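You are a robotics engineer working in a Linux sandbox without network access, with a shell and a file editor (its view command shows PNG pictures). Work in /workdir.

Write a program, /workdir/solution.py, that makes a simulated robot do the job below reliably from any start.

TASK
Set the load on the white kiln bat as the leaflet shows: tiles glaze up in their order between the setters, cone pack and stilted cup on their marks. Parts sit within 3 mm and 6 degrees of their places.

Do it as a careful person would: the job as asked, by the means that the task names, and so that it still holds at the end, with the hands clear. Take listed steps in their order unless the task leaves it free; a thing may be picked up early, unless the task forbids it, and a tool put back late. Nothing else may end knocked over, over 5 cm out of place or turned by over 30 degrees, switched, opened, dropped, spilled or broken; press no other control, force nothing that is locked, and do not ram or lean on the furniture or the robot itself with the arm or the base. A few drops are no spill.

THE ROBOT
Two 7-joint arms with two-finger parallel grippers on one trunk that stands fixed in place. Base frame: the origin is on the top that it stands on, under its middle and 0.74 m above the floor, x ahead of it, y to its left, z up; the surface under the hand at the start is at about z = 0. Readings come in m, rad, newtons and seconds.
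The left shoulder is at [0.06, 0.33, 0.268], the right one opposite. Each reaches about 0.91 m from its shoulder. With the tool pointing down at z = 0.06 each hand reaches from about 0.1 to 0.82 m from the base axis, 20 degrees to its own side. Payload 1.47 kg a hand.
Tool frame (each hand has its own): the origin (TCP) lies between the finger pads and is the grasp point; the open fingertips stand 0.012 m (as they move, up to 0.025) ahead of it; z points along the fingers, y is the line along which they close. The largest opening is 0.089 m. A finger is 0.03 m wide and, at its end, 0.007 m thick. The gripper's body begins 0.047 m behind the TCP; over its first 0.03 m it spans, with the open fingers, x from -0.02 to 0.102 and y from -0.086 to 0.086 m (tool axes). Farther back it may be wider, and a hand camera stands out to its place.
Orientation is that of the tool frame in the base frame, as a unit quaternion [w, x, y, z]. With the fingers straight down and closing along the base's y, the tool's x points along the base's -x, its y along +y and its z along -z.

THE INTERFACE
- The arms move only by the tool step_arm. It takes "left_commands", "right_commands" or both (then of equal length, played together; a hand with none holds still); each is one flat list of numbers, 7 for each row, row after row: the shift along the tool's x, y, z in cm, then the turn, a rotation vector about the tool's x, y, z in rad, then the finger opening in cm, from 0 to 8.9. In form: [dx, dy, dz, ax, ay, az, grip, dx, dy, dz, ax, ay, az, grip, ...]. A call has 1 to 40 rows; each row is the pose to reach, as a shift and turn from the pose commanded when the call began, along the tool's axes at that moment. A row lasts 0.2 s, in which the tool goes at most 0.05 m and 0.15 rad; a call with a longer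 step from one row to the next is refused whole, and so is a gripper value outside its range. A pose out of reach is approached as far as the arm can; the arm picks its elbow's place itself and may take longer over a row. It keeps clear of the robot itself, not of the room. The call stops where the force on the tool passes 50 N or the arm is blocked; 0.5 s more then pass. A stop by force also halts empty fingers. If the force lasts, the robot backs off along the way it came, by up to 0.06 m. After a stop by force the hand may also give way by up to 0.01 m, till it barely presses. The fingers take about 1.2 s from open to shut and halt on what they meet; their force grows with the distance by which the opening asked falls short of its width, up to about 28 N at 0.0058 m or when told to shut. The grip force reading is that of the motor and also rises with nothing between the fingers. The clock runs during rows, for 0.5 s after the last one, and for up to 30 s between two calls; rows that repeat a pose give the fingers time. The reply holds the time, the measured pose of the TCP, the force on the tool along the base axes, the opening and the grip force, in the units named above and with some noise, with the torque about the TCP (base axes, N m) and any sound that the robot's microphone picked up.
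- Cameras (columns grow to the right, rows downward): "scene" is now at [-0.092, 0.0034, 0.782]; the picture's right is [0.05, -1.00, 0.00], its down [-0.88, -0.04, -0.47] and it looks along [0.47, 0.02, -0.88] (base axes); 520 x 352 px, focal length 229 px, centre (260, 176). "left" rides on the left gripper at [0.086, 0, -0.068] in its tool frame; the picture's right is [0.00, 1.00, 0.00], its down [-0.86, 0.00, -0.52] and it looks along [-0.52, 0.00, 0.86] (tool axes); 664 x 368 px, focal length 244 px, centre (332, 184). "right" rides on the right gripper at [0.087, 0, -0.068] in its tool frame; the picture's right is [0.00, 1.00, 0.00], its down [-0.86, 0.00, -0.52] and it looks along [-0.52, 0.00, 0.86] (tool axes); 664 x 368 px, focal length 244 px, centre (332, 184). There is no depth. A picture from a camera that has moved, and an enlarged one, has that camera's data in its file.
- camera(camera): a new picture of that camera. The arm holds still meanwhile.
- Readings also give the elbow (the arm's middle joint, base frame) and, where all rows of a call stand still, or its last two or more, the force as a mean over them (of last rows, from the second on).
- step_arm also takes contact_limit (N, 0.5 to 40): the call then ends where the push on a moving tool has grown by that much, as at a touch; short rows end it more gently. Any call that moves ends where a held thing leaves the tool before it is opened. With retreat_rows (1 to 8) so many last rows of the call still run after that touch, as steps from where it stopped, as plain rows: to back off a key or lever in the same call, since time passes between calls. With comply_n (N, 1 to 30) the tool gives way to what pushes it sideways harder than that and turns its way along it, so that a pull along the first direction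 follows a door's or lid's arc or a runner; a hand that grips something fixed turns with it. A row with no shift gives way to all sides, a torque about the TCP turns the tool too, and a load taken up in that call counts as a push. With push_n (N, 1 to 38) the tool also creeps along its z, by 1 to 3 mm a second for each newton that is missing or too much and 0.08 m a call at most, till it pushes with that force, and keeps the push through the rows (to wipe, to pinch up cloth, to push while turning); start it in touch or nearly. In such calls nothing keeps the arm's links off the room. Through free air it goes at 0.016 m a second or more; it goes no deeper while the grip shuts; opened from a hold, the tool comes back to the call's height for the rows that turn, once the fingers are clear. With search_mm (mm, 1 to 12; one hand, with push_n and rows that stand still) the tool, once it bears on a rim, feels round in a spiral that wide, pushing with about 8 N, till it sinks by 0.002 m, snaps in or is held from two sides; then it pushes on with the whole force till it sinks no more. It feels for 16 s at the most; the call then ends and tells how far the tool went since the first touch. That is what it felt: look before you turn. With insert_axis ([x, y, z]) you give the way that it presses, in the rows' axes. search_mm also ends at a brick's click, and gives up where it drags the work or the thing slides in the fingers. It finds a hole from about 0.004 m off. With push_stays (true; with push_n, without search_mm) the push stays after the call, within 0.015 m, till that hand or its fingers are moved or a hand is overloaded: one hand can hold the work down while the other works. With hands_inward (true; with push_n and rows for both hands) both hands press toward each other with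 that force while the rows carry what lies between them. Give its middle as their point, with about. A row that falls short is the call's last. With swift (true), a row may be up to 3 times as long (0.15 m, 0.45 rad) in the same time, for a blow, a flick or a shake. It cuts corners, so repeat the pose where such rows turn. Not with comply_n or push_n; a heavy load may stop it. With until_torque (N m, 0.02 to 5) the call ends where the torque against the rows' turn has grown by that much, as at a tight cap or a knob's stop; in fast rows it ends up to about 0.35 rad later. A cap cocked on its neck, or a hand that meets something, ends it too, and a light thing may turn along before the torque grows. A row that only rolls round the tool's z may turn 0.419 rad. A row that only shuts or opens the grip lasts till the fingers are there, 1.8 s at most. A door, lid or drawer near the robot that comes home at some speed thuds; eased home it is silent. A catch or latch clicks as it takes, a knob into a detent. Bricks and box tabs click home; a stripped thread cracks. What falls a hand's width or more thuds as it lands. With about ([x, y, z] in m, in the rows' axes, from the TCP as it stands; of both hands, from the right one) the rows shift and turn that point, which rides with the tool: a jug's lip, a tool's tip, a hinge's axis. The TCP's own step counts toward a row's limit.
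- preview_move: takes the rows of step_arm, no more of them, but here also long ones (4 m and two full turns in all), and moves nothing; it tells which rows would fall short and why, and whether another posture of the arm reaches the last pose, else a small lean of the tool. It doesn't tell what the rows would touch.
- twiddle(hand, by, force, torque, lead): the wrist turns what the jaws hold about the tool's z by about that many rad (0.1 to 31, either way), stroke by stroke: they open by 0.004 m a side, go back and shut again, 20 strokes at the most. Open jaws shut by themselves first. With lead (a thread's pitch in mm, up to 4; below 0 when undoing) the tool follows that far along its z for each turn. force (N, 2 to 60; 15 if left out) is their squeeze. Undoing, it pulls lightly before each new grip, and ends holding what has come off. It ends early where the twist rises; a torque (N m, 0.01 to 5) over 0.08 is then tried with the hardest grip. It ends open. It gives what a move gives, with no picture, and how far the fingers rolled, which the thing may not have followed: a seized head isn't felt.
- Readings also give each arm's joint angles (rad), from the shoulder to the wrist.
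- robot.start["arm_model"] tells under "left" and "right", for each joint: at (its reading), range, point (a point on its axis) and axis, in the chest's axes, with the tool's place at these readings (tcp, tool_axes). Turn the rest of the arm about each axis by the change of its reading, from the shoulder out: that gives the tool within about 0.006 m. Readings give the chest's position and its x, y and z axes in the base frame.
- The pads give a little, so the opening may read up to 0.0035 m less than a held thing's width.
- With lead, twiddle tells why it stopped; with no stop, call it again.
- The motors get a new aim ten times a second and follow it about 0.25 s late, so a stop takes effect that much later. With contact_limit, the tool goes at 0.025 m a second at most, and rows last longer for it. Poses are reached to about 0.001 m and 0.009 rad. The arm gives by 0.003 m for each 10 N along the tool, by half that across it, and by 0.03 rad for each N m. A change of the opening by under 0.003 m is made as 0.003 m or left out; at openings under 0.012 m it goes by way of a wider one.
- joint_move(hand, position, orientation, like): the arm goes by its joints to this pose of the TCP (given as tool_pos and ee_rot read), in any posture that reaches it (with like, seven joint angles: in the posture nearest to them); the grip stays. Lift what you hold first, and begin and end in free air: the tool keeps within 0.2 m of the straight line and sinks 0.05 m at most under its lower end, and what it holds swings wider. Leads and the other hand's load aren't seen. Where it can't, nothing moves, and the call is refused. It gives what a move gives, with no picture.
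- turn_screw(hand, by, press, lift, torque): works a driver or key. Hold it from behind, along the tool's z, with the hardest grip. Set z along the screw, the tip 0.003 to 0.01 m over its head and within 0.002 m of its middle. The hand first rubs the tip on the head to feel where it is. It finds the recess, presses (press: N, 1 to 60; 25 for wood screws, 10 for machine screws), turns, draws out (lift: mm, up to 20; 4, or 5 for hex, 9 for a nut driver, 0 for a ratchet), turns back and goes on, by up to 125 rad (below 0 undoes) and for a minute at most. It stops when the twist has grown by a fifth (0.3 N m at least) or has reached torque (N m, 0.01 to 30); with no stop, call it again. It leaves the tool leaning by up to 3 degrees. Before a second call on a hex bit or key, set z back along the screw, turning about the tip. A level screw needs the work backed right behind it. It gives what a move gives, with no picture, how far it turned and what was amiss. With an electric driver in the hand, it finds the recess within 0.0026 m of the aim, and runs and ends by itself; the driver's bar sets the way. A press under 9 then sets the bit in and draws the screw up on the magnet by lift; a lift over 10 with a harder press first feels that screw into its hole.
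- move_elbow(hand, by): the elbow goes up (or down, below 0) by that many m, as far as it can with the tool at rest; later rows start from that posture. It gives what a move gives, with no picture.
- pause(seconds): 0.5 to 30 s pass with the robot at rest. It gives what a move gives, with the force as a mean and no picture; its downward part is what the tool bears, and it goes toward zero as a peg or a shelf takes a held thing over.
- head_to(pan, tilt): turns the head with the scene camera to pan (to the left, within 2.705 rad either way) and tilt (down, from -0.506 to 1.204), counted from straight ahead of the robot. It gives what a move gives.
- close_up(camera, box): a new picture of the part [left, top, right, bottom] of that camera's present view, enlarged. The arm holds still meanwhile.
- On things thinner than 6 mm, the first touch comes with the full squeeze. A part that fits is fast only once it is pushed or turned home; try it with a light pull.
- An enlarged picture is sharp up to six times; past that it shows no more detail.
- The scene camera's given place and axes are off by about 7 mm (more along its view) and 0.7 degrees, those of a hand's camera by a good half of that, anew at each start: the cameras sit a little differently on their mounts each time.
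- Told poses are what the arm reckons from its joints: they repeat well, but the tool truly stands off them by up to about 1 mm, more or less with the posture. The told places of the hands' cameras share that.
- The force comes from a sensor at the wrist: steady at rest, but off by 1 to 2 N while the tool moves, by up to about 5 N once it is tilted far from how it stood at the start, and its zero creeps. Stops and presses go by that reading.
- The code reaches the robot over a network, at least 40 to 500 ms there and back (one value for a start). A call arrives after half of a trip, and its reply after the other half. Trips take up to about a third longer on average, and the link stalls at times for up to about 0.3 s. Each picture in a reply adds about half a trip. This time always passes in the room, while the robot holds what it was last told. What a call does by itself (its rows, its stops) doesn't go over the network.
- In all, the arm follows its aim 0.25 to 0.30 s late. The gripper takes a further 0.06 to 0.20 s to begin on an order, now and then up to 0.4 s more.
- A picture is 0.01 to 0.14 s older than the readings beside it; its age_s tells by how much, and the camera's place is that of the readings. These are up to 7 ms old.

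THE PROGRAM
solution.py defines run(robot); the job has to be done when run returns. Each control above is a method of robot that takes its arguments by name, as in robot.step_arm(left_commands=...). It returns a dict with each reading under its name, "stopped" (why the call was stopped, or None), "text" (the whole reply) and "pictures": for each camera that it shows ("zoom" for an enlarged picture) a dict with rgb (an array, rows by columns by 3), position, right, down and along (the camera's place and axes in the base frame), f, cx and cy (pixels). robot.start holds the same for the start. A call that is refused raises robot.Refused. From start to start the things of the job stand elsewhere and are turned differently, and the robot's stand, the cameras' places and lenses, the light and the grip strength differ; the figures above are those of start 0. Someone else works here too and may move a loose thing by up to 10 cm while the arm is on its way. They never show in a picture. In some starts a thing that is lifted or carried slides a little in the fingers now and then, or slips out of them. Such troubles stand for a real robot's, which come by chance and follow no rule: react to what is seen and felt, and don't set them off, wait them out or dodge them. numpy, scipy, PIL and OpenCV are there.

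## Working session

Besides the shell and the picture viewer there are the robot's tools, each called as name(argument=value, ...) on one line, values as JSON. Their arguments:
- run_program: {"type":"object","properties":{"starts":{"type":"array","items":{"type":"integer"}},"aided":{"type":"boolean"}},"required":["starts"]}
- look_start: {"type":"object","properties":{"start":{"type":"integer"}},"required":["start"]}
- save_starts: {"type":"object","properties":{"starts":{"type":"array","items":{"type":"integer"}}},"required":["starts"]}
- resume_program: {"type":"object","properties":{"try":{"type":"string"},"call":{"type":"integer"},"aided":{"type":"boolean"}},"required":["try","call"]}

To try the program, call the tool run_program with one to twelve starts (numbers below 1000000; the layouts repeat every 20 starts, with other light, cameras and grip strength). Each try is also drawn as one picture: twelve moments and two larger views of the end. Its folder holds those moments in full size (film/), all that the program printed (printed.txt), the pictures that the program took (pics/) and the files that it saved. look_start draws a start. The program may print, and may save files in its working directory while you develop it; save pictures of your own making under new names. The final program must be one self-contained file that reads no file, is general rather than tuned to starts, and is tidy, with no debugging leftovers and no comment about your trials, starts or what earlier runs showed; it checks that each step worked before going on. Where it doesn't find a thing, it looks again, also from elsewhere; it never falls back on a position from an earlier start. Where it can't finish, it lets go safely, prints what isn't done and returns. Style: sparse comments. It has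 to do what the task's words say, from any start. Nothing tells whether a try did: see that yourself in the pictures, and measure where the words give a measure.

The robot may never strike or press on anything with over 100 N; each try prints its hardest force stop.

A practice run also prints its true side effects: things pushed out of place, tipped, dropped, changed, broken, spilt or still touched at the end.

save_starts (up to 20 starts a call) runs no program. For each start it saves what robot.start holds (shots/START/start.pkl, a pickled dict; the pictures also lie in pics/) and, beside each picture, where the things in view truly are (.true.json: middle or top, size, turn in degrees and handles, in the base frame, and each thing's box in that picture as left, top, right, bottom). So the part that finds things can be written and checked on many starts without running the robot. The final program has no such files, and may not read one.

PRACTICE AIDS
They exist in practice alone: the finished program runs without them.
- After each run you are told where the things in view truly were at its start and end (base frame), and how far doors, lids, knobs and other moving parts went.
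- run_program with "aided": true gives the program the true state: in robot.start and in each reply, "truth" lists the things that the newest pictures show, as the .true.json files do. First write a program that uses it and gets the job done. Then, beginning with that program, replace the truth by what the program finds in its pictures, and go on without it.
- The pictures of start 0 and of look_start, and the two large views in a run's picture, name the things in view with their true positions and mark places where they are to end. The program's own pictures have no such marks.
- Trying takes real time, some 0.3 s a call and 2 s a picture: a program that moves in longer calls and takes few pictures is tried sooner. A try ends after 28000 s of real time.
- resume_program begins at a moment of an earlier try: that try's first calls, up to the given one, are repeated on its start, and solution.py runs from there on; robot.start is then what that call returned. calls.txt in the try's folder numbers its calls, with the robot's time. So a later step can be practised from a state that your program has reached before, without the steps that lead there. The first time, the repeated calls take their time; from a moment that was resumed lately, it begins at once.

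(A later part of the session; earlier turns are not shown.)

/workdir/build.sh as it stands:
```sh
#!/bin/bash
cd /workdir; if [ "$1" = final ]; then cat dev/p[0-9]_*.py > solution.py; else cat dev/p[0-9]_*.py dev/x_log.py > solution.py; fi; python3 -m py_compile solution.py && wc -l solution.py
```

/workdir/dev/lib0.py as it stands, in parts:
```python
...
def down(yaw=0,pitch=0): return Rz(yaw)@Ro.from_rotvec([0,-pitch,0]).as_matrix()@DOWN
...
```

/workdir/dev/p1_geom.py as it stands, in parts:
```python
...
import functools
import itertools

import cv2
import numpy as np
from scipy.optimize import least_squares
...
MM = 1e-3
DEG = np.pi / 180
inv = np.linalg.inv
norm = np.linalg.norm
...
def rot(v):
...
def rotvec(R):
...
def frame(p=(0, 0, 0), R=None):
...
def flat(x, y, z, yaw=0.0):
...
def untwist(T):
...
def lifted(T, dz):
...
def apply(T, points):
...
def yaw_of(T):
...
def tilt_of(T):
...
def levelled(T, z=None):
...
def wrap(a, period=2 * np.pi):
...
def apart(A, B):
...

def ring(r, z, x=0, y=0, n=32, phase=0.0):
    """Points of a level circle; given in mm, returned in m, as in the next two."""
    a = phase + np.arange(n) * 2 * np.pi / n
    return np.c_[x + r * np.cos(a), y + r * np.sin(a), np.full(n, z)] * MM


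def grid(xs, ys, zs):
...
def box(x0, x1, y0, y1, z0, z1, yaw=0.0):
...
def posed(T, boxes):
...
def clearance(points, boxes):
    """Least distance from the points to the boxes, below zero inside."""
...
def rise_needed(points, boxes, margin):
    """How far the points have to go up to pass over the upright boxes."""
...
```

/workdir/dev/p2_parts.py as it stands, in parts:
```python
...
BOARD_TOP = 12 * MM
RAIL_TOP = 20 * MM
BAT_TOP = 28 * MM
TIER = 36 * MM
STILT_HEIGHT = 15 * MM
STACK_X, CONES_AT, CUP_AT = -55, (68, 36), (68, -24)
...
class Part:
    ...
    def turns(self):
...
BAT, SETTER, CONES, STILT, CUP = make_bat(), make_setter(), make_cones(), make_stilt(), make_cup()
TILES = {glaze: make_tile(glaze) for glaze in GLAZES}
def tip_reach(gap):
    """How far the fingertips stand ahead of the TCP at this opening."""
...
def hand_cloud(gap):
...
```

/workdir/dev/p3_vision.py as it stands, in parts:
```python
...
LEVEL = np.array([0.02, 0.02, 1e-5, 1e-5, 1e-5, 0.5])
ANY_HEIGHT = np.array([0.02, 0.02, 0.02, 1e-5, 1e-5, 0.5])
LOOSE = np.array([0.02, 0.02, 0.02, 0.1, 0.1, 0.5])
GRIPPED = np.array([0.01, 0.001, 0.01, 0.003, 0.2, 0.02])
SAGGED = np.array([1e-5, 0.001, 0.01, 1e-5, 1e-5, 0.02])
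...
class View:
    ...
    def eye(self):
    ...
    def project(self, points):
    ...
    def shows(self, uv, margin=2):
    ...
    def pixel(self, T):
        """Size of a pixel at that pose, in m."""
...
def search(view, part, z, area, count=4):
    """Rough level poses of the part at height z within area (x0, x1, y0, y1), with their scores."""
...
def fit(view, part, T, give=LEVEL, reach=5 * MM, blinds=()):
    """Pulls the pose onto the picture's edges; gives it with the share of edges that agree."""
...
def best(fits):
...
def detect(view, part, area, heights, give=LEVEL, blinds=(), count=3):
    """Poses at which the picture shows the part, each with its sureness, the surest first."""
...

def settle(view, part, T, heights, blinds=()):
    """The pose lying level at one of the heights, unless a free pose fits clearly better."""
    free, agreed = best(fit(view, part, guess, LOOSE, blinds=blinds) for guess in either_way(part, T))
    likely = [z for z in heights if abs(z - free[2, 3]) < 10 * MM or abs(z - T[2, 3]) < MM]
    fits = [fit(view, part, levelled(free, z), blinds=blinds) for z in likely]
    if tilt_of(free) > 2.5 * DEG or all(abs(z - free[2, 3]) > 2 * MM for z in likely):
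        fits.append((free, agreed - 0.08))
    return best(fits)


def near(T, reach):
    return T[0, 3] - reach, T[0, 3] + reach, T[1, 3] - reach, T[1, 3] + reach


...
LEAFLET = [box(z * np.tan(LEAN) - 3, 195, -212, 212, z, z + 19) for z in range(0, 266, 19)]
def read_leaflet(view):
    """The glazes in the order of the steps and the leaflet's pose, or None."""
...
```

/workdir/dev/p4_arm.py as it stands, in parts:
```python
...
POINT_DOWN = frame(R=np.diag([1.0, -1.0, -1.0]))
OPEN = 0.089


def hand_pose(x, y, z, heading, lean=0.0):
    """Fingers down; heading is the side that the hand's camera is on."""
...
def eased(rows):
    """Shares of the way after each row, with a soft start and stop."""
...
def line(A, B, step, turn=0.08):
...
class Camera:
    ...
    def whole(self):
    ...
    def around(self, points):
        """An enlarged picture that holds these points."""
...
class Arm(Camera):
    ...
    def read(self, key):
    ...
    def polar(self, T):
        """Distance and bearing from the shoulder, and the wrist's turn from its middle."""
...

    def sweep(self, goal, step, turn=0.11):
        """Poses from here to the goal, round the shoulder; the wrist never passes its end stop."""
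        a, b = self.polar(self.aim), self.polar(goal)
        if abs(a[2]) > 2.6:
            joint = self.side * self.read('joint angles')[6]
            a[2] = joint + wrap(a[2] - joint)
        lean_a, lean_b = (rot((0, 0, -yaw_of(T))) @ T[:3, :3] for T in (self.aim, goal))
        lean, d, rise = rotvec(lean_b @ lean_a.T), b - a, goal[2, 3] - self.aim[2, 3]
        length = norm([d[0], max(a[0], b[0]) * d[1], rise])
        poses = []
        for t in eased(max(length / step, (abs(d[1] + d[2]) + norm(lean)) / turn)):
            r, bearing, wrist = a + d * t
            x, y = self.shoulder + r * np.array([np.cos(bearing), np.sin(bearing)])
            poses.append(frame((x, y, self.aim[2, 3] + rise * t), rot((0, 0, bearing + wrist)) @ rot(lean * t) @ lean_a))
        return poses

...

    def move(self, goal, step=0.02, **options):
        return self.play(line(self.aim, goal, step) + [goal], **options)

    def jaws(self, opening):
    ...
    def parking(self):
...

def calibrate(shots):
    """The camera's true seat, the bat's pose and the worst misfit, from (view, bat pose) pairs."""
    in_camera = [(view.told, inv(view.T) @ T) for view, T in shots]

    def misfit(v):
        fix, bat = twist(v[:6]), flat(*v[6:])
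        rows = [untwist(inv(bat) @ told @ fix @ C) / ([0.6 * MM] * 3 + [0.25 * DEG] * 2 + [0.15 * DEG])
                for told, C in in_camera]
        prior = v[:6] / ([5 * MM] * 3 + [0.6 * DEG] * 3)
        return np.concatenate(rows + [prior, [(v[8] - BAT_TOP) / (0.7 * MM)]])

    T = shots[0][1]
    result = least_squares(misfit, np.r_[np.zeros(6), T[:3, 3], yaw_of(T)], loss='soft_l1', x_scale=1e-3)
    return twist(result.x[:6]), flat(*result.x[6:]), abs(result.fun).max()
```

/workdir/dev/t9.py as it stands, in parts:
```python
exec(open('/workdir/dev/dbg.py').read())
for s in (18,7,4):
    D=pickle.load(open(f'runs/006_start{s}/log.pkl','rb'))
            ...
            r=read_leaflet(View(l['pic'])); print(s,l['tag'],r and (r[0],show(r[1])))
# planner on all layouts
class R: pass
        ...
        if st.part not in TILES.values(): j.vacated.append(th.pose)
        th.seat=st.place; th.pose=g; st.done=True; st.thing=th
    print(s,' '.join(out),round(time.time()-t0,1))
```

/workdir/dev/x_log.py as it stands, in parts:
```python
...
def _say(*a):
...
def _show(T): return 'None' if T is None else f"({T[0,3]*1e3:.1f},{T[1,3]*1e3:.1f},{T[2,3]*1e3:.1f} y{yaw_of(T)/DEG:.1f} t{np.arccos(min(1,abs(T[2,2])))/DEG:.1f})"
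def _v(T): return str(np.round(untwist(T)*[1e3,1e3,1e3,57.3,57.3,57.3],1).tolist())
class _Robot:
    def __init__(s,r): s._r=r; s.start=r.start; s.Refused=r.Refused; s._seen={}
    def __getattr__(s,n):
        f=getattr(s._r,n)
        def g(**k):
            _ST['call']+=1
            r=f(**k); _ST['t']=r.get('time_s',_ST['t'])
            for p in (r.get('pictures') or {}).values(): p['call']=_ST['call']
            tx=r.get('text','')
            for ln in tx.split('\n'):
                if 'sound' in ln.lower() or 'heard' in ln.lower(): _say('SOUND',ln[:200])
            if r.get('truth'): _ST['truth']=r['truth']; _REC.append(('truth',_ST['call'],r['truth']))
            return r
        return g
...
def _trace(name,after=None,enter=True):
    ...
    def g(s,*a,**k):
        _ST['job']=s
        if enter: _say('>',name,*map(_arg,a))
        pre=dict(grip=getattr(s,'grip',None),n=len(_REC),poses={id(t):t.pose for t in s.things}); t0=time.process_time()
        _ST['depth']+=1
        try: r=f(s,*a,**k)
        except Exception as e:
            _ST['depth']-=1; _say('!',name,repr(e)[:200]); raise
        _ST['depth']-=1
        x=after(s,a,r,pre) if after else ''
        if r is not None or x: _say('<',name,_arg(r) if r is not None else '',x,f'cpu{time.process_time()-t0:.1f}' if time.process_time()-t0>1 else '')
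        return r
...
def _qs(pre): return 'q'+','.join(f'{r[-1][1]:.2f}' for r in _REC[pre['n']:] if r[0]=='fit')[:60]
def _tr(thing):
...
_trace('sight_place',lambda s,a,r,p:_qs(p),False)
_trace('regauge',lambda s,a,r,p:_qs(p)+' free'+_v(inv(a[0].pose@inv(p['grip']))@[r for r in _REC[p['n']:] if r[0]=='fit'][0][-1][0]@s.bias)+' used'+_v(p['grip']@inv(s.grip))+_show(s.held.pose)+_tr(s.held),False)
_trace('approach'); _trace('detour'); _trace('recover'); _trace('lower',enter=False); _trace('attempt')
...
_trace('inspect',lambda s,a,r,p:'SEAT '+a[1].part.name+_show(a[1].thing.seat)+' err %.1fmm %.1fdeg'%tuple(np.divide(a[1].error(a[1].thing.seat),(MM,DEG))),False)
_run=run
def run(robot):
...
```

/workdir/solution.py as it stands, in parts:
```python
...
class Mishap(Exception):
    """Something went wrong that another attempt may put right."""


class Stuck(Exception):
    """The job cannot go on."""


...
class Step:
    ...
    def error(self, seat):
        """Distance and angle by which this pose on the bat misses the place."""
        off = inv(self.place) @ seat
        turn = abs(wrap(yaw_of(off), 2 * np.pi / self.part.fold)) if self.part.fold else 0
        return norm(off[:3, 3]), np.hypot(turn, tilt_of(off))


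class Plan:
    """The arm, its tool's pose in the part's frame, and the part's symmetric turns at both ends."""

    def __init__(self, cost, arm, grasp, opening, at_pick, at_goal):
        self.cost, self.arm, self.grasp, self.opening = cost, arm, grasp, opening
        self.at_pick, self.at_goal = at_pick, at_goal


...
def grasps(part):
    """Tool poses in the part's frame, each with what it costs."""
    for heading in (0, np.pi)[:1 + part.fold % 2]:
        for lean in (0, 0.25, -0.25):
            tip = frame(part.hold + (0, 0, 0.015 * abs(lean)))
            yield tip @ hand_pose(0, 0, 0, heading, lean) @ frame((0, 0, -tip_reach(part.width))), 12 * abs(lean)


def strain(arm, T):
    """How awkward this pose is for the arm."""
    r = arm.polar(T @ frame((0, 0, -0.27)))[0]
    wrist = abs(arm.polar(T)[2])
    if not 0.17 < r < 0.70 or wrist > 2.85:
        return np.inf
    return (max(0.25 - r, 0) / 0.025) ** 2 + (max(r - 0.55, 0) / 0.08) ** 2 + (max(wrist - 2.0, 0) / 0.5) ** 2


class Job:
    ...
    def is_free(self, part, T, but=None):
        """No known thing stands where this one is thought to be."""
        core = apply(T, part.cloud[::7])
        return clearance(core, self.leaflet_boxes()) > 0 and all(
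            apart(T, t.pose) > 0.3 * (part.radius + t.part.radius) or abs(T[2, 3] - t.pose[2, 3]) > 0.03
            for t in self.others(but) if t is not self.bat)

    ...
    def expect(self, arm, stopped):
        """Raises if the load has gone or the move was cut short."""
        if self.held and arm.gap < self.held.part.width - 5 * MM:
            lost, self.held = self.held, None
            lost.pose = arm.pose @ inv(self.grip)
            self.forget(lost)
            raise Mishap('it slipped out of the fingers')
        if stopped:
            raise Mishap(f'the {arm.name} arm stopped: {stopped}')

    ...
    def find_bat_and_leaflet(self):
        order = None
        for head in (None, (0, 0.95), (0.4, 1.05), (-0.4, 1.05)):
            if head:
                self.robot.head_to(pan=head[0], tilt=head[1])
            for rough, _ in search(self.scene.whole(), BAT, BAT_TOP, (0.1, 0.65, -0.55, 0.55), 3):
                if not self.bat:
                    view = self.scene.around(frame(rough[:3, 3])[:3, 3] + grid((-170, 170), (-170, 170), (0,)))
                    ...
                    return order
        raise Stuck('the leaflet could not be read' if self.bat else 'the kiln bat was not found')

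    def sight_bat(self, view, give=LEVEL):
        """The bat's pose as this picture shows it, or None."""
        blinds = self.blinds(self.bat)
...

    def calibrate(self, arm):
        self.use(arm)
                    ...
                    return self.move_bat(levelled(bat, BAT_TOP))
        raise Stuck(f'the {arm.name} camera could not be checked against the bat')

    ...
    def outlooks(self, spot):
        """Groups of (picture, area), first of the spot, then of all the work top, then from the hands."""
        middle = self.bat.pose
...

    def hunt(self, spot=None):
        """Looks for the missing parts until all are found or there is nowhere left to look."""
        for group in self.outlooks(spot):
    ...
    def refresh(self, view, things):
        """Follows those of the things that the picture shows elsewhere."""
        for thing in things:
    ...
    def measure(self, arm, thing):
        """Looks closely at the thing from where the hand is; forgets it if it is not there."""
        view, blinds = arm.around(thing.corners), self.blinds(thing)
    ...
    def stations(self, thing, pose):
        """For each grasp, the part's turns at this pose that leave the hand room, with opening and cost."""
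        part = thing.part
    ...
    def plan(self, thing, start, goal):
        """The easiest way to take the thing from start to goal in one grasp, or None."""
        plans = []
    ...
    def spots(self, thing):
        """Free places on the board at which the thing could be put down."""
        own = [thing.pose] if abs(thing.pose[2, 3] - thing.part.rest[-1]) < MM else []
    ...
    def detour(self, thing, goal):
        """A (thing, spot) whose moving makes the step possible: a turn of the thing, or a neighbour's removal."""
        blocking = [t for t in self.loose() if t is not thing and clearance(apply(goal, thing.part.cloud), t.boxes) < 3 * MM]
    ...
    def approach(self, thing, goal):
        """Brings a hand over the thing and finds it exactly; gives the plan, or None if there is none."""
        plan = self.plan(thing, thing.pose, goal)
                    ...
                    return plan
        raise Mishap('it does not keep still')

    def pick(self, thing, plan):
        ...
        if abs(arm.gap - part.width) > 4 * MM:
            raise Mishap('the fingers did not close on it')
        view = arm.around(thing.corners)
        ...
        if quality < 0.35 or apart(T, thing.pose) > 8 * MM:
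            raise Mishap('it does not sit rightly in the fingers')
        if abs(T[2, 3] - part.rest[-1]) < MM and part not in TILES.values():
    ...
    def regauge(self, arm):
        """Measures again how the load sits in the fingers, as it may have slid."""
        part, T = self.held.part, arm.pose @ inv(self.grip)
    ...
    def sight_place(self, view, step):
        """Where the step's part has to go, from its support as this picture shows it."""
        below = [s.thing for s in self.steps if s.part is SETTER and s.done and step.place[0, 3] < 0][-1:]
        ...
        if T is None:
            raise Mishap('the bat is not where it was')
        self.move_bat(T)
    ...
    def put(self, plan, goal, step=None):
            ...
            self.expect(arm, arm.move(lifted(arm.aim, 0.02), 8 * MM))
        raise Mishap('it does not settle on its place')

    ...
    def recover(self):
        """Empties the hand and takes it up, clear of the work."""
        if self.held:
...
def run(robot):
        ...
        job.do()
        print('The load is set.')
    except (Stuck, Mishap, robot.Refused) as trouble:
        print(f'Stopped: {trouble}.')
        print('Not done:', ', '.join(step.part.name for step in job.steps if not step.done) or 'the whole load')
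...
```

```bash
cd /workdir && cp -r dev /tmp/dev_v1 && python3 - <<'E'
import re
p='dev/p1_geom.py'; s=open(p).read()
s=s.replace("import itertools\n\nimport cv2","import itertools\nimport re\n\nimport cv2")
s=s.replace('''def ring(r, z''','''def alike(A, B, distance, angle):
    v = untwist(inv(A) @ B)
    return norm(v[:3]) < distance and norm(v[3:]) < angle


def ring(r, z''')
open(p,'w').write(s)

p='dev/p3_vision.py'; s=open(p).read()
old=s[s.index("def settle("):s.index("def near(")]
new='''def aslant(view, part, T, blinds=()):
    """The best fit for a part that may lean on something."""
    top = frame((0, 0, part.height))
    leans = [rot((angle * np.cos(a), angle * np.sin(a), 0))
             for angle, n in ((0.25, 4), (0.55, 8)) for a in np.arange(n) * 2 * np.pi / n]
    rough, _ = best(fit(view, part, guess @ top @ frame(R=R) @ inv(top), LOOSE, 8 * MM, blinds)
                    for guess in either_way(part, T) for R in leans)
    return fit(view, part, rough, LOOSE, blinds=blinds)


def settle(view, part, T, heights, blinds=()):
    """The pose lying level at one of the heights, unless a free pose fits clearly better."""
    free, agreed = best(fit(view, part, guess, LOOSE, blinds=blinds) for guess in either_way(part, T))
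    if agreed < 0.75:
        leaning, quality = aslant(view, part, T, blinds)
        if quality > max(agreed + 0.1, 0.7):
            free, agreed = leaning, quality
    likely = [z for z in heights if abs(z - free[2, 3]) < 10 * MM or abs(z - T[2, 3]) < MM]
    fits = [fit(view, part, levelled(free, z), blinds=blinds) for z in likely]
    if tilt_of(free) > 2.5 * DEG or all(abs(z - free[2, 3]) > 2 * MM for z in likely):
        fits.append((free, agreed - 0.08))
    return best(fits)


'''
s=s.replace(old,new); open(p,'w').write(s)

p='dev/p4_arm.py'; s=open(p).read()
old=s[s.index("    def sweep("):s.index("    def move(")]
new='''    def around_shoulder(self, start, goal, step, turn=0.11):
        """Poses from start to goal on an arc; the wrist never passes its end stop."""
        a, b = self.polar(start), self.polar(goal)
        if abs(a[2]) > WRIST + 0.05:
            joint = self.side * self.read('joint angles')[6]
            a[2] = joint + wrap(a[2] - joint)
        lean_a, lean_b = (rot((0, 0, -yaw_of(T))) @ T[:3, :3] for T in (start, goal))
        lean, d, rise = rotvec(lean_b @ lean_a.T), b - a, goal[2, 3] - start[2, 3]
        length = norm([d[0], max(a[0], b[0]) * d[1], rise])
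        poses = []
        for t in eased(max(length / step, (abs(d[1] + d[2]) + norm(lean)) / turn)):
            r, bearing, wrist = a + d * t
            x, y = self.shoulder + r * np.array([np.cos(bearing), np.sin(bearing)])
            poses.append(frame((x, y, start[2, 3] + rise * t), rot((0, 0, bearing + wrist)) @ rot(lean * t) @ lean_a))
        return poses

    def sweep(self, start, goal, step):
        """Poses from start to goal; close to its own foot the hand only moves straight in and out."""
        def outside(T):
            r, bearing, _ = self.polar(T)
            return frame(max(0.22 - r, 0) * np.array([np.cos(bearing), np.sin(bearing), 0])) @ T

        a, b = (start, goal) if alike(start, goal, 0.05, 0.3) else (outside(start), outside(goal))
        return line(start, a, step) + self.around_shoulder(a, b, step) + line(b, goal, step)

    def commands(self, poses):
        steps = [untwist(inv(self.aim) @ T) for T in poses]
        rows = [np.r_[v[:3] * 100, v[3:], min(self.opening, OPEN) * 100] for v in steps]
        return {self.name + '_commands': np.round(rows, 5).ravel().tolist()}

    def legs_in_reach(self, legs):
        """How many of these lists of poses the arm could follow, one after the other."""
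        share = 40 // len(legs)
        poses = [leg[round(i)] for leg in legs for i in np.linspace(0, len(leg) - 1, share + 1)[1:]]
        short = re.search(r'fall short\\D*(\\d+)', self.robot.preview_move(**self.commands(poses))['text'])
        return (int(short[1]) - 1) // share if short else len(legs)

    def play(self, poses, **options):
        """Runs through the poses; gives why the arm stopped, or None."""
        while poses:
            turned = [i for i, T in enumerate(poses) if i and norm(rotvec(inv(self.aim) @ T)) > 2.8]
            count = min(turned + [len(poses), 40])
            self.reading = self.robot.step_arm(**self.commands(poses[:count]), **options)
            self.aim, poses = poses[count - 1], poses[count:]
            self.parked = False
            lag = untwist(inv(self.aim) @ self.pose)
            if norm(lag[3:]) > 0.025:
                self.aim = self.pose
            elif self.reading['stopped'] or norm(lag[:3]) > 2.5 * MM:
                self.aim = frame(self.pose[:3, 3], self.aim[:3, :3])
            if self.reading['stopped']:
                return self.reading['stopped']
            if norm(lag[:3]) > 10 * MM or norm(lag[3:]) > 0.06:
                return SHORT
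        return None

    def raise_elbow(self):
        if self.read('elbow')[2] < 0.4:
            self.reading = self.robot.move_elbow(hand=self.name, by=0.25)

'''
s=s.replace(old,new)
s=s.replace("OPEN = 0.089\n","OPEN = 0.089\nWRIST = 2.85\nSHORT = 'it fell short'\n")
open(p,'w').write(s)
E
cat > dev/p5_job.py <<'E'
# ---------------------------------------------------------------- the job

HOVER = 35 * MM
SURE = 0.5
TOLERANCE = 1.8 * MM, 3.5 * DEG
LAST_TOLERANCE = 2.6 * MM, 5 * DEG


class Mishap(Exception):
    """Something went wrong that another attempt may put right."""


class Stuck(Exception):
    """The job cannot go on."""


class Thing:
    def __init__(self, part, pose):
        self.part, self.pose = part, pose
        self.seat = None  # its pose on the bat, once it is set

    @property
    def boxes(self):
        return posed(self.pose, self.part.boxes)

    @property
    def corners(self):
        return apply(self.pose, self.part.corners)


class Load:
    """A thing in a hand. The grip is the tool's pose in the thing's frame."""

    def __init__(self, thing, arm, grip, bias=np.eye(4)):
        self.thing, self.part, self.origin = thing, thing.part, thing.pose
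        self.arm, self.grip, self.bias = arm, grip, bias

    @property
    def pose(self):
        return self.arm.pose @ inv(self.grip)


class Step:
    def __init__(self, part, x, y, z):
        self.part, self.place = part, flat(x * MM, y * MM, z)
        self.thing = None

    @property
    def done(self):
        return self.thing is not None and self.thing.seat is not None

    def error(self, seat):
        """Distance and angle by which this pose on the bat misses the place."""
        off = inv(self.place) @ seat
        turn = abs(wrap(yaw_of(off), 2 * np.pi / self.part.fold)) if self.part.fold else 0
        return norm(off[:3, 3]), np.hypot(turn, tilt_of(off))


class Plan:
    """The arm, its tool's pose in the part's frame, and the part's symmetric turns at both ends."""

    def __init__(self, cost, arm, grasp, opening, at_pick, at_goal):
        self.cost, self.arm, self.grasp, self.opening = cost, arm, grasp, opening
        self.at_pick, self.at_goal = at_pick, at_goal


def steps_for(order):
    steps = []
    for tier, glaze in enumerate(order):
        if tier:
            steps.append(Step(SETTER, STACK_X, 0, (tier - 1) * TIER))
        steps.append(Step(TILES[glaze], STACK_X, 0, tier * TIER))
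    return steps + [Step(CONES, *CONES_AT, 0), Step(STILT, *CUP_AT, 0), Step(CUP, *CUP_AT, STILT_HEIGHT)]


def grasps(part):
    """Tool poses in the part's frame, each with what it costs."""
    leans = (0, 0.25, -0.25, 0.45, -0.45) if part is SETTER else (0, 0.25, -0.25)
    for heading in (0, np.pi)[:1 + part.fold % 2]:
        for lean in leans:
            tip = frame(part.hold + (0, 0, 0.015 * abs(lean)))
            yield tip @ hand_pose(0, 0, 0, heading, lean) @ frame((0, 0, -tip_reach(part.width))), 12 * abs(lean)


def standoff(part):
    return max(0.06, part.height + 0.015)


def strain(arm, T):
    """How awkward this pose is for the arm."""
    r = arm.polar(T @ frame((0, 0, -0.27)))[0]
    wrist = abs(arm.polar(T)[2])
    if not 0.16 < r < 0.70 or wrist > WRIST:
        return np.inf
    return (max(0.25 - r, 0) / 0.025) ** 2 + (max(r - 0.55, 0) / 0.08) ** 2 + (max(wrist - 2.0, 0) / 0.5) ** 2


class Job:
    def __init__(self, robot):
        self.robot = robot
        self.scene = Camera(robot, 'scene')
        self.arms = [Arm(robot, 'left'), Arm(robot, 'right')]
        self.bat = self.leaflet = self.load = None
        self.things, self.steps = [], []
        self.vacated = []  # places on the board from which parts were taken
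        self.setbacks = []  # (arm, tool pose, cost) of what did not work in this step
        self.last_seen = {}

    # ------------------------------------------------------------ what is known

    def others(self, thing=None):
        return [t for t in self.things + [self.bat] if t not in (thing, None)]

    def boxes(self, but=None):
        return [b for t in self.others(but) for b in t.boxes]

    def blinds(self, thing):
        """What may hide the thing."""
        return [b for t in self.others(thing) if t is not self.bat and apart(t.pose, thing.pose) < 0.25
                for b in t.boxes]

    def leaflet_boxes(self):
        return [] if self.leaflet is None else posed(self.leaflet, LEAFLET)

    def loose(self, part=None):
        return [t for t in self.things if t.seat is None and part in (None, t.part)]

    def missing(self):
        wanted = [step.part for step in self.steps]
        for thing in self.things:
            wanted.remove(thing.part)
        return wanted

    def heights(self, part):
        """Where the part's origin may lie: on its usual supports, on the bat, on the table or the stack."""
        pins = part.rest[-1] - BOARD_TOP
        tops = [t.pose[2, 3] + TIER for t in self.things if t.part is SETTER and t.seat is not None]
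        return list(part.rest) + [z + pins for z in [BAT_TOP, 0] + sorted(tops)[-1:]]

    def move_bat(self, T):
        self.bat.pose = T
        for thing in self.things:
            if thing.seat is not None:
                thing.pose = T @ thing.seat

    def is_free(self, part, T, but=None):
        """No known thing stands where this one is thought to be."""
        if clearance(apply(T, part.cloud[::7]), self.leaflet_boxes()) < 0:
            return False
        rivals = [t for t in self.others(but) if t.part is part or {t.part, part} == {SETTER, STILT}]
        return all(apart(T, t.pose) > 0.3 * (part.radius + t.part.radius) or T[2, 3] - t.pose[2, 3] > 0.03
                   for t in rivals)

    def forget(self, thing):
        self.things.remove(thing)
        self.last_seen[thing.part] = thing.pose
        for step in self.steps:
            if step.thing is thing:
                step.thing = None

    # ------------------------------------------------------------ moving about

    def route(self, arm, start, goal, load=None):
        """Poses from start to goal over everything; a load is kept as low as is safe."""
        cloud = hand_cloud(load.part.width if load else round(max(arm.opening, arm.gap), 2))[::2]
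        margin, step = (12 * MM, 0.016) if load else (25 * MM, 0.03)
        boxes = [b for t in self.others(load and load.thing) for b in posed(t.pose, [t.part.bounds])]
        boxes += self.leaflet_boxes() + [box(-2000, 2000, -2000, 2000, 0, RAIL_TOP / MM)]
        path = arm.sweep(start, goal, step)
        if load:
            cloud = np.vstack([cloud, apply(inv(load.grip), load.part.cloud)])
            path = [lifted(T, min(start[2, 3], goal[2, 3]) - T[2, 3]) for T in path[:-1]] + [goal]
        z = np.array([start[2, 3]] + [T[2, 3] + rise_needed(apply(T, cloud), boxes, margin) for T in path])
        z = np.maximum(z, np.maximum(np.r_[z[1:], 0], np.r_[0, z[:-1]]))
        z = np.minimum(np.maximum.accumulate(z), np.maximum.accumulate(z[::-1])[::-1])
        z = (z - 0.018 * abs(np.subtract.outer(*[np.arange(len(z))] * 2))).max(1)
        path = [lifted(T, height - T[2, 3]) for T, height in zip([start] + path, z)]
        return line(start, path[0], step) + path[1:] + line(path[-1], goal, step) + [goal]

    def travel(self, arm, goal, roughly=False):
        stopped = arm.play(self.route(arm, arm.aim, goal, self.load if self.load and self.load.arm is arm else None))
        self.expect(arm, None if roughly and stopped == SHORT else stopped)

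    def expect(self, arm, stopped):
        """Raises if the load has gone or the move was cut short."""
        if self.load and self.load.arm.gap < self.load.part.width - 5 * MM:
            lost, self.load = self.load, None
            lost.thing.pose = lost.pose
            self.forget(lost.thing)
            raise Mishap('it slipped out of the fingers')
        if stopped:
            raise Mishap(f'the {arm.name} arm stopped: {stopped[:80]}')

    def park(self, arm):
        if not arm.parked:
            self.travel(arm, arm.parking())
            arm.raise_elbow()
            arm.parked = True

    def use(self, arm):
        for other in self.arms:
            if other is not arm:
                self.park(other)

    def view_over(self, T, height):
        """The arm that has brought its camera over the place, or None."""
        def cost(option):
            rise = rise_needed(apply(option[1], hand_cloud(OPEN)), self.leaflet_boxes(), 0.03)
            return strain(*option) + option[0].parked + 100 * rise

        arm, pose = min(((arm, hand_pose(*T[:2, 3], height, arm.polar(T)[1] + turn) @ frame((-0.03, 0, 0)))
                         for arm in self.arms for turn in (-1.6, 0, 1.6, -2.4, 2.4)), key=cost)
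        if cost((arm, pose)) > 20:
            return None
        self.use(arm)
        self.travel(arm, pose, roughly=True)
        return arm

    # ------------------------------------------------------------ looking

    def find_bat_and_leaflet(self):
        for head in (None, (0, 0.95), (0.4, 1.05), (-0.4, 1.05)):
            if head:
                self.robot.head_to(pan=head[0], tilt=head[1])
            for rough, _ in search(self.scene.whole(), BAT, BAT_TOP, (0.1, 0.65, -0.55, 0.55), 3):
                if not self.bat:
                    view = self.scene.around(rough[:3, 3] + grid((-170, 170), (-170, 170), (0,)))
                    for T, sure in detect(view, BAT, near(rough, 0.06), BAT.rest, ANY_HEIGHT)[:1]:
                        if sure > SURE:
                            self.bat = Thing(BAT, levelled(T, BAT_TOP))
            for aside in (0, 0.25, -0.25) if self.bat else ():
                zone = self.bat.pose[:3, 3] + (0, aside, 0) + grid((180, 480), (-300, 300), (0, 220))
                order, self.leaflet = read_leaflet(self.scene.around(zone)) or (None, None)
                if order:
                    return order
        raise Stuck('the leaflet could not be read' if self.bat else 'the kiln bat was not found')

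    def sight_bat(self, view, give=LEVEL):
        """The bat's pose as this picture shows it, or None."""
        blinds = self.blinds(self.bat)
        T, quality = fit(view, BAT, self.bat.pose, give, 8 * MM, blinds)
        if quality < 0.7:
            T, quality = best([(T, quality)] + detect(view, BAT, near(T, 0.13), BAT.rest, give, blinds))
        return T if quality > SURE else None

    def calibrate(self, arm):
        """Finds how the hand's camera truly sits, from four views of the bat."""
        self.use(arm)
        shots = []
        for wrist, height, lean in ((1.9, 0.17, 0), (0, 0.2, 0.35), (0, 0.15, 0), (-1.9, 0.16, 0)):
            over = hand_pose(*self.bat.pose[:2, 3], height, arm.polar(self.bat.pose)[1] - arm.side * wrist)
            self.travel(arm, over @ frame((0.1 * lean - 0.035, 0, 0), rot((0, lean, 0))), roughly=True)
            view = arm.around(self.bat.corners) if shots else arm.whole()
            T = self.sight_bat(view, LOOSE)
            if T is not None:
                shots.append((view, T))
                self.move_bat(levelled(T, BAT_TOP))
        fix, bat, misfit = camera_seat(shots) if len(shots) == 4 else (None, None, np.inf)
        if misfit > 5:
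            raise Mishap('the views of the bat do not agree')
        arm.fix = fix
        self.move_bat(levelled(bat, BAT_TOP))
        return True

    def align_scene(self):
        """Corrects the head camera's given place by the bat, which the hands have measured."""
        view = self.scene.around(self.bat.corners)
        for seen, sure in detect(view, BAT, near(self.bat.pose, 0.03), BAT.rest, ANY_HEIGHT)[:1]:
            if sure > SURE and alike(seen, self.bat.pose, 0.04, 3 * DEG):
                shift = self.bat.pose @ inv(seen)
                self.scene.fix = inv(view.told) @ shift @ view.T
                self.leaflet = levelled(shift @ self.leaflet, 0)

    def outlooks(self, spot):
        """Groups of (picture, area), first of the spot, then of all the work top, then from the hands."""
        middle = self.bat.pose
        for height in (0.17, 0.26) if spot is not None else ():
            arm = self.view_over(spot, max(height, spot[2, 3] + 0.08))
            if arm:
                yield [(arm.whole(), near(spot, 0.18))]
        for arm in self.arms:
            self.park(arm)
        windows = [frame(middle[:3, 3] + (0.05, aside, 0)) for aside in (-0.27, 0, 0.27)]
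        yield [(self.scene.around(apply(W, grid((-200, 200), (-200, 200), (0,)))), near(W, 0.22)) for W in windows]
        for ahead, aside in itertools.product((0.03, 0.14, -0.05), (0.2, -0.2, 0)):
            spot = frame(middle[:3, 3] + (ahead, aside, 0))
            arm = self.view_over(spot, 0.24)
            if arm:
                yield [(arm.whole(), near(spot, 0.24))]

    def sightings(self, view, area, part):
        """Poses of the part in this picture; one that was lost may lie anyhow."""
        if part not in self.last_seen:
            return detect(view, part, area, part.rest, count=4)
        heights, blinds = self.heights(part), [b for t in self.things for b in t.boxes]
        found = detect(view, part, area, heights, blinds=blinds, count=4)
        found = [(T, sure) for T, sure in found if self.is_free(part, T)]
        if found and found[0][1] > 0.85:
            return found
        rough = [T for T, _ in found[:1] + search(view, part, part.rest[-1] + 10 * MM, area) if self.is_free(part, T)]
        settled = [settle(view, part, T, heights, blinds) for T in rough[:3]]
        return found + [(T, sure) for T, sure in settled if sure > 0.62]

    def hunt(self, spot=None):
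        """Looks for the missing parts until all are found or there is nowhere left to look."""
        for group in self.outlooks(spot):
            for part in dict.fromkeys(self.missing()):
                found = [pair for view, area in group for pair in self.sightings(view, area, part)]
                for T, sure in sorted(found, key=lambda pair: -pair[1]):
                    if sure > SURE and part in self.missing() and self.is_free(part, T):
                        self.things.append(Thing(part, T))
            if not self.missing():
                return

    def refresh(self, view, things):
        """Follows those of the things that the picture shows elsewhere."""
        for thing in things:
            if not view.shows(view.project(thing.pose[:3, 3]), 10) or view.pixel(thing.pose) > 1.5 * MM:
                continue
            part, blinds = thing.part, self.blinds(thing)
            T, quality = fit(view, part, thing.pose, reach=8 * MM, blinds=blinds)
            if quality < 0.7:
                moved = [(P, sure) for P, sure in detect(view, part, near(thing.pose, 0.13), part.rest, blinds=blinds)
                         if self.is_free(part, P, thing) and not alike(P, T, 0.02, 0.1)]
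                T, quality = best([(T, quality)] + moved)
            if quality > 0.65 and not alike(T, thing.pose, 2 * MM, 3 * DEG):
                thing.pose = T

    def measure(self, arm, thing):
        """Looks closely at the thing from where the hand is; forgets it if it is not there."""
        view, blinds = arm.around(thing.corners), self.blinds(thing)
        heights = [thing.pose[2, 3]] + self.heights(thing.part)
        T, quality = settle(view, thing.part, thing.pose, heights, blinds)
        if quality < 0.7:
            for rough, _ in detect(view, thing.part, near(thing.pose, 0.03), heights[:1], blinds=blinds)[:1]:
                T, quality = best([(T, quality), settle(view, thing.part, rough, heights, blinds)])
        if quality < SURE:
            self.forget(thing)
            raise Mishap(f'the {thing.part.name} is not where it was')
        thing.pose = T

    # ------------------------------------------------------------ planning

    def stations(self, thing, pose):
        """For each grasp, the part's turns at this pose that leave the hand room, with opening and cost."""
        part = thing.part
        floor = apply(pose, part.cloud)[:, 2].min() + MM
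        boxes = [(B, half) for B, half in self.boxes(thing) + self.leaflet_boxes()
                 if B[2, 3] + abs(B[2, :3]) @ half > floor and apart(B, pose) - norm(half) < 0.15]
        table = []
        for grasp, _ in grasps(part):
            table.append([])
            for turn in part.turns():
                tool = pose @ turn @ grasp
                for spare, cost in ((16 * MM, 0), (9 * MM, 3)):
                    hand = apply(tool, hand_cloud(part.width + spare))
                    room = clearance(hand, boxes)
                    if room > 1.5 * MM and hand[:, 2].min() > floor:
                        crowding = (max(10 * MM - room, 0) / (4 * MM)) ** 2
                        table[-1].append((turn, tool, part.width + spare, cost + crowding))
                        break
        return table

    def effort(self, arm, tool):
        return strain(arm, tool) + sum(cost for a, T, cost in self.setbacks if a is arm and alike(T, tool, 0.02, 0.15))

    def plan(self, thing, start, goal):
        """The easiest way to take the thing from start to goal in one grasp, or None."""
        plans = []
        for (grasp, price), picks, puts in zip(grasps(thing.part), self.stations(thing, start), self.stations(thing, goal)):
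            for arm in self.arms:
                ends = [(turn, arm.polar(tool), opening, cost + self.effort(arm, tool)) for turn, tool, opening, cost in puts]
                for at_pick, tool, opening, cost in picks:
                    pick = arm.polar(tool)
                    cost += price + self.effort(arm, tool) + 0.5 * arm.parked + 0.3 * abs(pick[2] - arm.polar(arm.aim)[2])
                    plans += [Plan(cost + more + 0.4 * abs((put - pick)[1:].sum()), arm, grasp, (opening, release), at_pick, at_goal)
                              for at_goal, put, release, more in ends]
        return min((p for p in plans if p.cost < 40), key=lambda p: p.cost, default=None)

    def reachable_plan(self, thing, goal):
        """The easiest plan whose whole way the arm can follow, or None."""
        for _ in range(16):
            plan = self.plan(thing, thing.pose, goal)
            if not plan:
                break
            arm = plan.arm
            self.use(arm)
            arm.opening = plan.opening[0]
            pick, put = thing.pose @ plan.at_pick @ plan.grasp, goal @ plan.at_goal @ plan.grasp
            above, hover = lifted(pick, standoff(thing.part)), lifted(put, HOVER)
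            carry = self.route(arm, pick, hover, Load(thing, arm, plan.grasp))
            reached = arm.legs_in_reach([self.route(arm, arm.aim, above), line(above, pick, 0.01), carry, line(hover, put, 0.01)])
            if reached == 4:
                return plan
            self.setbacks += [(arm, pick, (20, 20, 5, 0)[reached]), (arm, put, (0, 0, 5, 20)[reached])]
        return None

    def spots(self, thing):
        """Free places on the board at which the thing could be put down."""
        own = [thing.pose] if abs(thing.pose[2, 3] - thing.part.rest[-1]) < MM else []
        for T in own + self.vacated:
            for yaw in np.arange(0, 2 * np.pi / (thing.part.fold or 12), np.pi / 4):
                spot = flat(T[0, 3], T[1, 3], thing.part.rest[-1], yaw)
                if clearance(apply(spot, thing.part.cloud), self.boxes(thing)) > 8 * MM:
                    yield spot

    def in_the_way(self, thing, goal):
        cloud = apply(goal, thing.part.cloud)
        return [t for t in self.loose() if t is not thing and clearance(cloud, t.boxes) < 3 * MM]

    def detour(self, thing, goal):
        """A (thing, spot) whose moving makes the step possible: a turn of the thing, or a neighbour's removal."""
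        blocking = self.in_the_way(thing, goal)
        routes = []
        for spot in () if blocking else self.spots(thing):
            first = self.plan(thing, thing.pose, spot)
            second = first and self.plan(thing, spot, goal)
            if second:
                routes.append((first.cost + second.cost, thing, spot))
        neighbours = sorted((t for t in self.loose() if t is not thing),
                            key=lambda t: min(apart(t.pose, thing.pose), apart(t.pose, goal)) - t.part.radius)
        for other in () if routes else blocking or neighbours[:2]:
            for spot in self.spots(other):
                plan = min(apart(spot, thing.pose), apart(spot, goal)) > 0.13 and self.plan(other, other.pose, spot)
                if plan:
                    routes.append((plan.cost, other, spot))
            if routes:
                break
        if not routes:
            self.setbacks = []
            self.forget(thing)
            raise Mishap('no hand can take it to its place')
        return min(routes, key=lambda route: route[0])[1:]

    # ------------------------------------------------------------ handling

    def approach(self, thing, goal):
        """Brings a hand over the thing and finds it exactly; gives the plan, or None if there is none."""
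        for _ in range(4):
            plan = self.reachable_plan(thing, goal)
            if not plan:
                return None
            arm, expected = plan.arm, thing.pose
            tool = expected @ plan.at_pick @ plan.grasp
            try:
                self.travel(arm, lifted(tool, standoff(thing.part)))
            except Mishap:
                self.setbacks.append((arm, tool, 10))
                raise
            self.refresh(arm.whole(), self.loose())
            if apart(thing.pose, expected) < 0.03:
                self.measure(arm, thing)
            again = self.plan(thing, thing.pose, goal)
            if again and again.arm is arm and alike(tool, thing.pose @ again.at_pick @ again.grasp, 0.015, 0.2):
                return again
        raise Mishap('it does not keep still')

    def pick(self, thing, plan):
        arm, part = plan.arm, thing.part
        thing.pose = thing.pose @ plan.at_pick
        tool = thing.pose @ plan.grasp
        level = tilt_of(thing.pose) < DEG
        above = lifted(tool, arm.aim[2, 3] - tool[2, 3])
        before = thing.pose @ frame((0, 0, 0.02)) @ plan.grasp
        way = line(above, tool, 5 * MM) if level else line(above, before, 5 * MM) + line(before, tool, 5 * MM)
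        self.setbacks.append((arm, tool, 6))
        arm.opening = plan.opening[0]
        self.expect(arm, arm.play(line(arm.aim, above, 5 * MM) + way + [tool], contact_limit=5))
        arm.jaws(part.width - 8 * MM)
        if abs(arm.gap - part.width) > 4 * MM:
            raise Mishap('the fingers did not close on it')
        view = arm.around(thing.corners)
        T, quality = fit(view, part, thing.pose, LEVEL if level else LOOSE)
        if quality < 0.35 or apart(T, thing.pose) > 8 * MM:
            raise Mishap('it does not sit rightly in the fingers')
        self.setbacks.pop()
        if level and abs(T[2, 3] - part.rest[-1]) < MM and part not in TILES.values():
            self.vacated.append(T)
        thing.pose = T
        self.load = Load(thing, arm, inv(T) @ arm.pose, inv(fit(view, part, T, GRIPPED)[0]) @ T)
        self.expect(arm, arm.move(lifted(arm.aim, 0.02), 8 * MM))

    def regauge(self):
        """Measures again how the load sits in the fingers, as it may have slid."""
        load = self.load
        arm, part, T = load.arm, load.part, load.pose
        view = arm.around(apply(T, part.corners))
        free, quality = fit(view, part, T, GRIPPED)
        if quality < 0.7:
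            pads = arm.pose @ frame((0, 0, tip_reach(part.width) - 8 * MM))
            guesses = [pads @ frame((x, 0, z), rot((0, a, 0))) @ inv(pads) @ T
                       for x in (-6 * MM, 0, 6 * MM) for z in (0, 6 * MM) for a in (-0.2, 0, 0.2)]
            free, quality = best([(free, quality)] + [fit(view, part, guess, GRIPPED) for guess in guesses])
        if quality > 0.4:
            free = free @ load.bias
            sagged, _ = fit(view, part, lifted(T, free[2, 3] - T[2, 3]), SAGGED)
            load.grip = inv(sagged if alike(sagged, free, 2 * MM, 2 * DEG) else free) @ arm.pose
        load.thing.pose = load.pose

    def sight_place(self, view, step):
        """Where the step's part has to go, from its support as this picture shows it."""
        below = [s.thing for s in self.steps if s.part is SETTER and s.done and step.place[0, 3] < 0][-1:]
        for support in below:
            T, quality = fit(view, SETTER, support.pose, blinds=self.load.thing.boxes)
            if quality > SURE:
                self.move_bat(levelled(T @ inv(support.seat), BAT_TOP))
                off = inv(support.seat) @ step.place
                shift = np.clip(off[:2, 3], -0.6 * MM, 0.6 * MM)
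                turn = np.clip(wrap(yaw_of(off), np.pi), -0.4 * DEG, 0.4 * DEG)
                return T @ flat(*shift, TIER, yaw_of(off) - wrap(yaw_of(off), np.pi) + turn)
        T = self.sight_bat(view)
        if T is None:
            raise Mishap('the bat is not where it was')
        self.move_bat(T)
        return T @ step.place

    def lower(self, goal):
        """Lowers the load till it touches; tells whether that was at the goal's height."""
        arm, tool = self.load.arm, goal @ self.load.grip
        stopped = arm.move(lifted(tool, 12 * MM), 5 * MM, contact_limit=4)
        for _ in range(1 if stopped else 2):
            self.expect(arm, None)
            stopped = arm.move(lifted(tool, -6 * MM), 2 * MM, contact_limit=3)
            self.expect(arm, None)
            if stopped and stopped != SHORT and arm.pose[2, 3] - tool[2, 3] < 1.8 * MM:
                return True
        return False

    def release(self, opening):
        load, self.load = self.load, None
        load.thing.pose = load.pose
        load.arm.jaws(opening)
        self.expect(load.arm, load.arm.move(lifted(load.arm.aim, standoff(load.part)), 0.012))

    def put(self, plan, goal, step=None):
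        arm, load = plan.arm, self.load
        for _ in range(7):
            hover = lifted(goal @ plan.at_goal @ load.grip, HOVER)
            self.travel(arm, hover)
            self.regauge()
            if step:
                goal = self.sight_place(arm.whole(), step)
            if not alike(hover, lifted(goal @ plan.at_goal @ load.grip, HOVER), 4 * MM, 3 * DEG):
                continue
            if self.lower(goal @ plan.at_goal):
                self.release(plan.opening[1])
                load.thing.pose = goal @ plan.at_goal
                return
            self.expect(arm, arm.move(lifted(arm.aim, 0.02), 8 * MM))
        raise Mishap('it does not settle on its place')

    def inspect(self, arm, steps, tolerance):
        """Measures the steps' parts on the bat; a step is done only if its part is within the tolerance."""
        view = arm.whole()
        T = self.sight_bat(view)
        if T is not None:
            self.move_bat(T)
        self.refresh(view, [t for t in self.loose() if all(t is not step.thing for step in steps)])
        for step in steps:
            self.measure(arm, step.thing)
            seat = inv(self.bat.pose) @ step.thing.pose
            distance, angle = step.error(seat)
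            step.thing.seat = seat if distance < tolerance[0] and angle < tolerance[1] else None
            if not step.done:
                raise Mishap(f'the {step.part.name} sits {distance / MM:.1f} mm and {angle / DEG:.1f} degrees off')

    def attempt(self, step):
        """One go at the step; tells whether it is done."""
        for part, spot in list(self.last_seen.items()):
            self.hunt(spot)
            del self.last_seen[part]
        if not self.loose(step.part):
            self.last_seen[step.part] = None
            raise Mishap('it was not found')
        goal = self.bat.pose @ step.place
        thing = step.thing = step.thing or min(self.loose(step.part), key=lambda t: apart(t.pose, goal))
        plan = not self.in_the_way(thing, goal) and self.approach(thing, goal)
        if plan:
            if not all(np.less(step.error(inv(self.bat.pose) @ thing.pose), TOLERANCE)):
                self.pick(thing, plan)
                self.put(plan, goal, step)
            self.inspect(plan.arm, [step], TOLERANCE)
            plan.arm.raise_elbow()
        else:
            thing, spot = self.detour(thing, goal)
            plan = self.approach(thing, spot)
            if plan:
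                self.pick(thing, plan)
                self.put(plan, spot)
        return step.done

    def review(self):
        """Checks the parts that show on the finished load."""
        arm = self.view_over(self.bat.pose @ frame((0.03, 0, 0)), 0.24)
        if arm:
            self.inspect(arm, [s for s in self.steps[-4:] if s.part is not STILT], LAST_TOLERANCE)
        return True

    def recover(self):
        """Empties the hand and takes it up, clear of the work."""
        if self.load:
            load = self.load
            unfit = apart(load.origin, self.bat.pose) < 0.1 or tilt_of(load.origin) > DEG
            spot = next(self.spots(load.thing), load.origin) if unfit else load.origin
            self.travel(load.arm, lifted(spot @ load.grip, 0.015), roughly=True)
            self.lower(spot)
            self.release(load.part.width + 12 * MM)
        for arm in self.arms:
            if not arm.parked:
                if arm.opening < arm.gap - MM or self.last_seen:
                    arm.jaws(min(arm.gap + 14 * MM, OPEN))
                if arm.aim[2, 3] < 0.2:
                    arm.move(lifted(arm.aim, 0.06), 0.012)

    def persist(self, name, action, *args):
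        """Repeats the action, clearing up after each mishap, until it tells that it is done."""
        self.setbacks, tidy = [], True
        for _ in range(10):
            try:
                if not tidy:
                    self.recover()
                tidy = True
                if action(*args):
                    return
            except (Mishap, self.robot.Refused) as mishap:
                print(f'{name}: {mishap}')
                tidy = False
        raise Stuck(f'gave up on the {name}')

    def clear_hands(self):
        for arm in self.arms:
            self.park(arm)
        return True

    def survey(self):
        self.clear_hands()
        self.align_scene()
        self.hunt()
        return True

    def advance(self):
        """Does the steps that are open, in their order, and then checks the whole."""
        for step in self.steps:
            if not step.done:
                self.persist(step.part.name, self.attempt, step)
        return self.review()

    def do(self):
        self.persist('hands', self.clear_hands)
        self.steps = steps_for(self.find_bat_and_leaflet())
        for arm in self.arms:
            self.persist(f'{arm.name} camera', self.calibrate, arm)
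        self.persist('survey', self.survey)
        self.persist('load', self.advance)


def run(robot):
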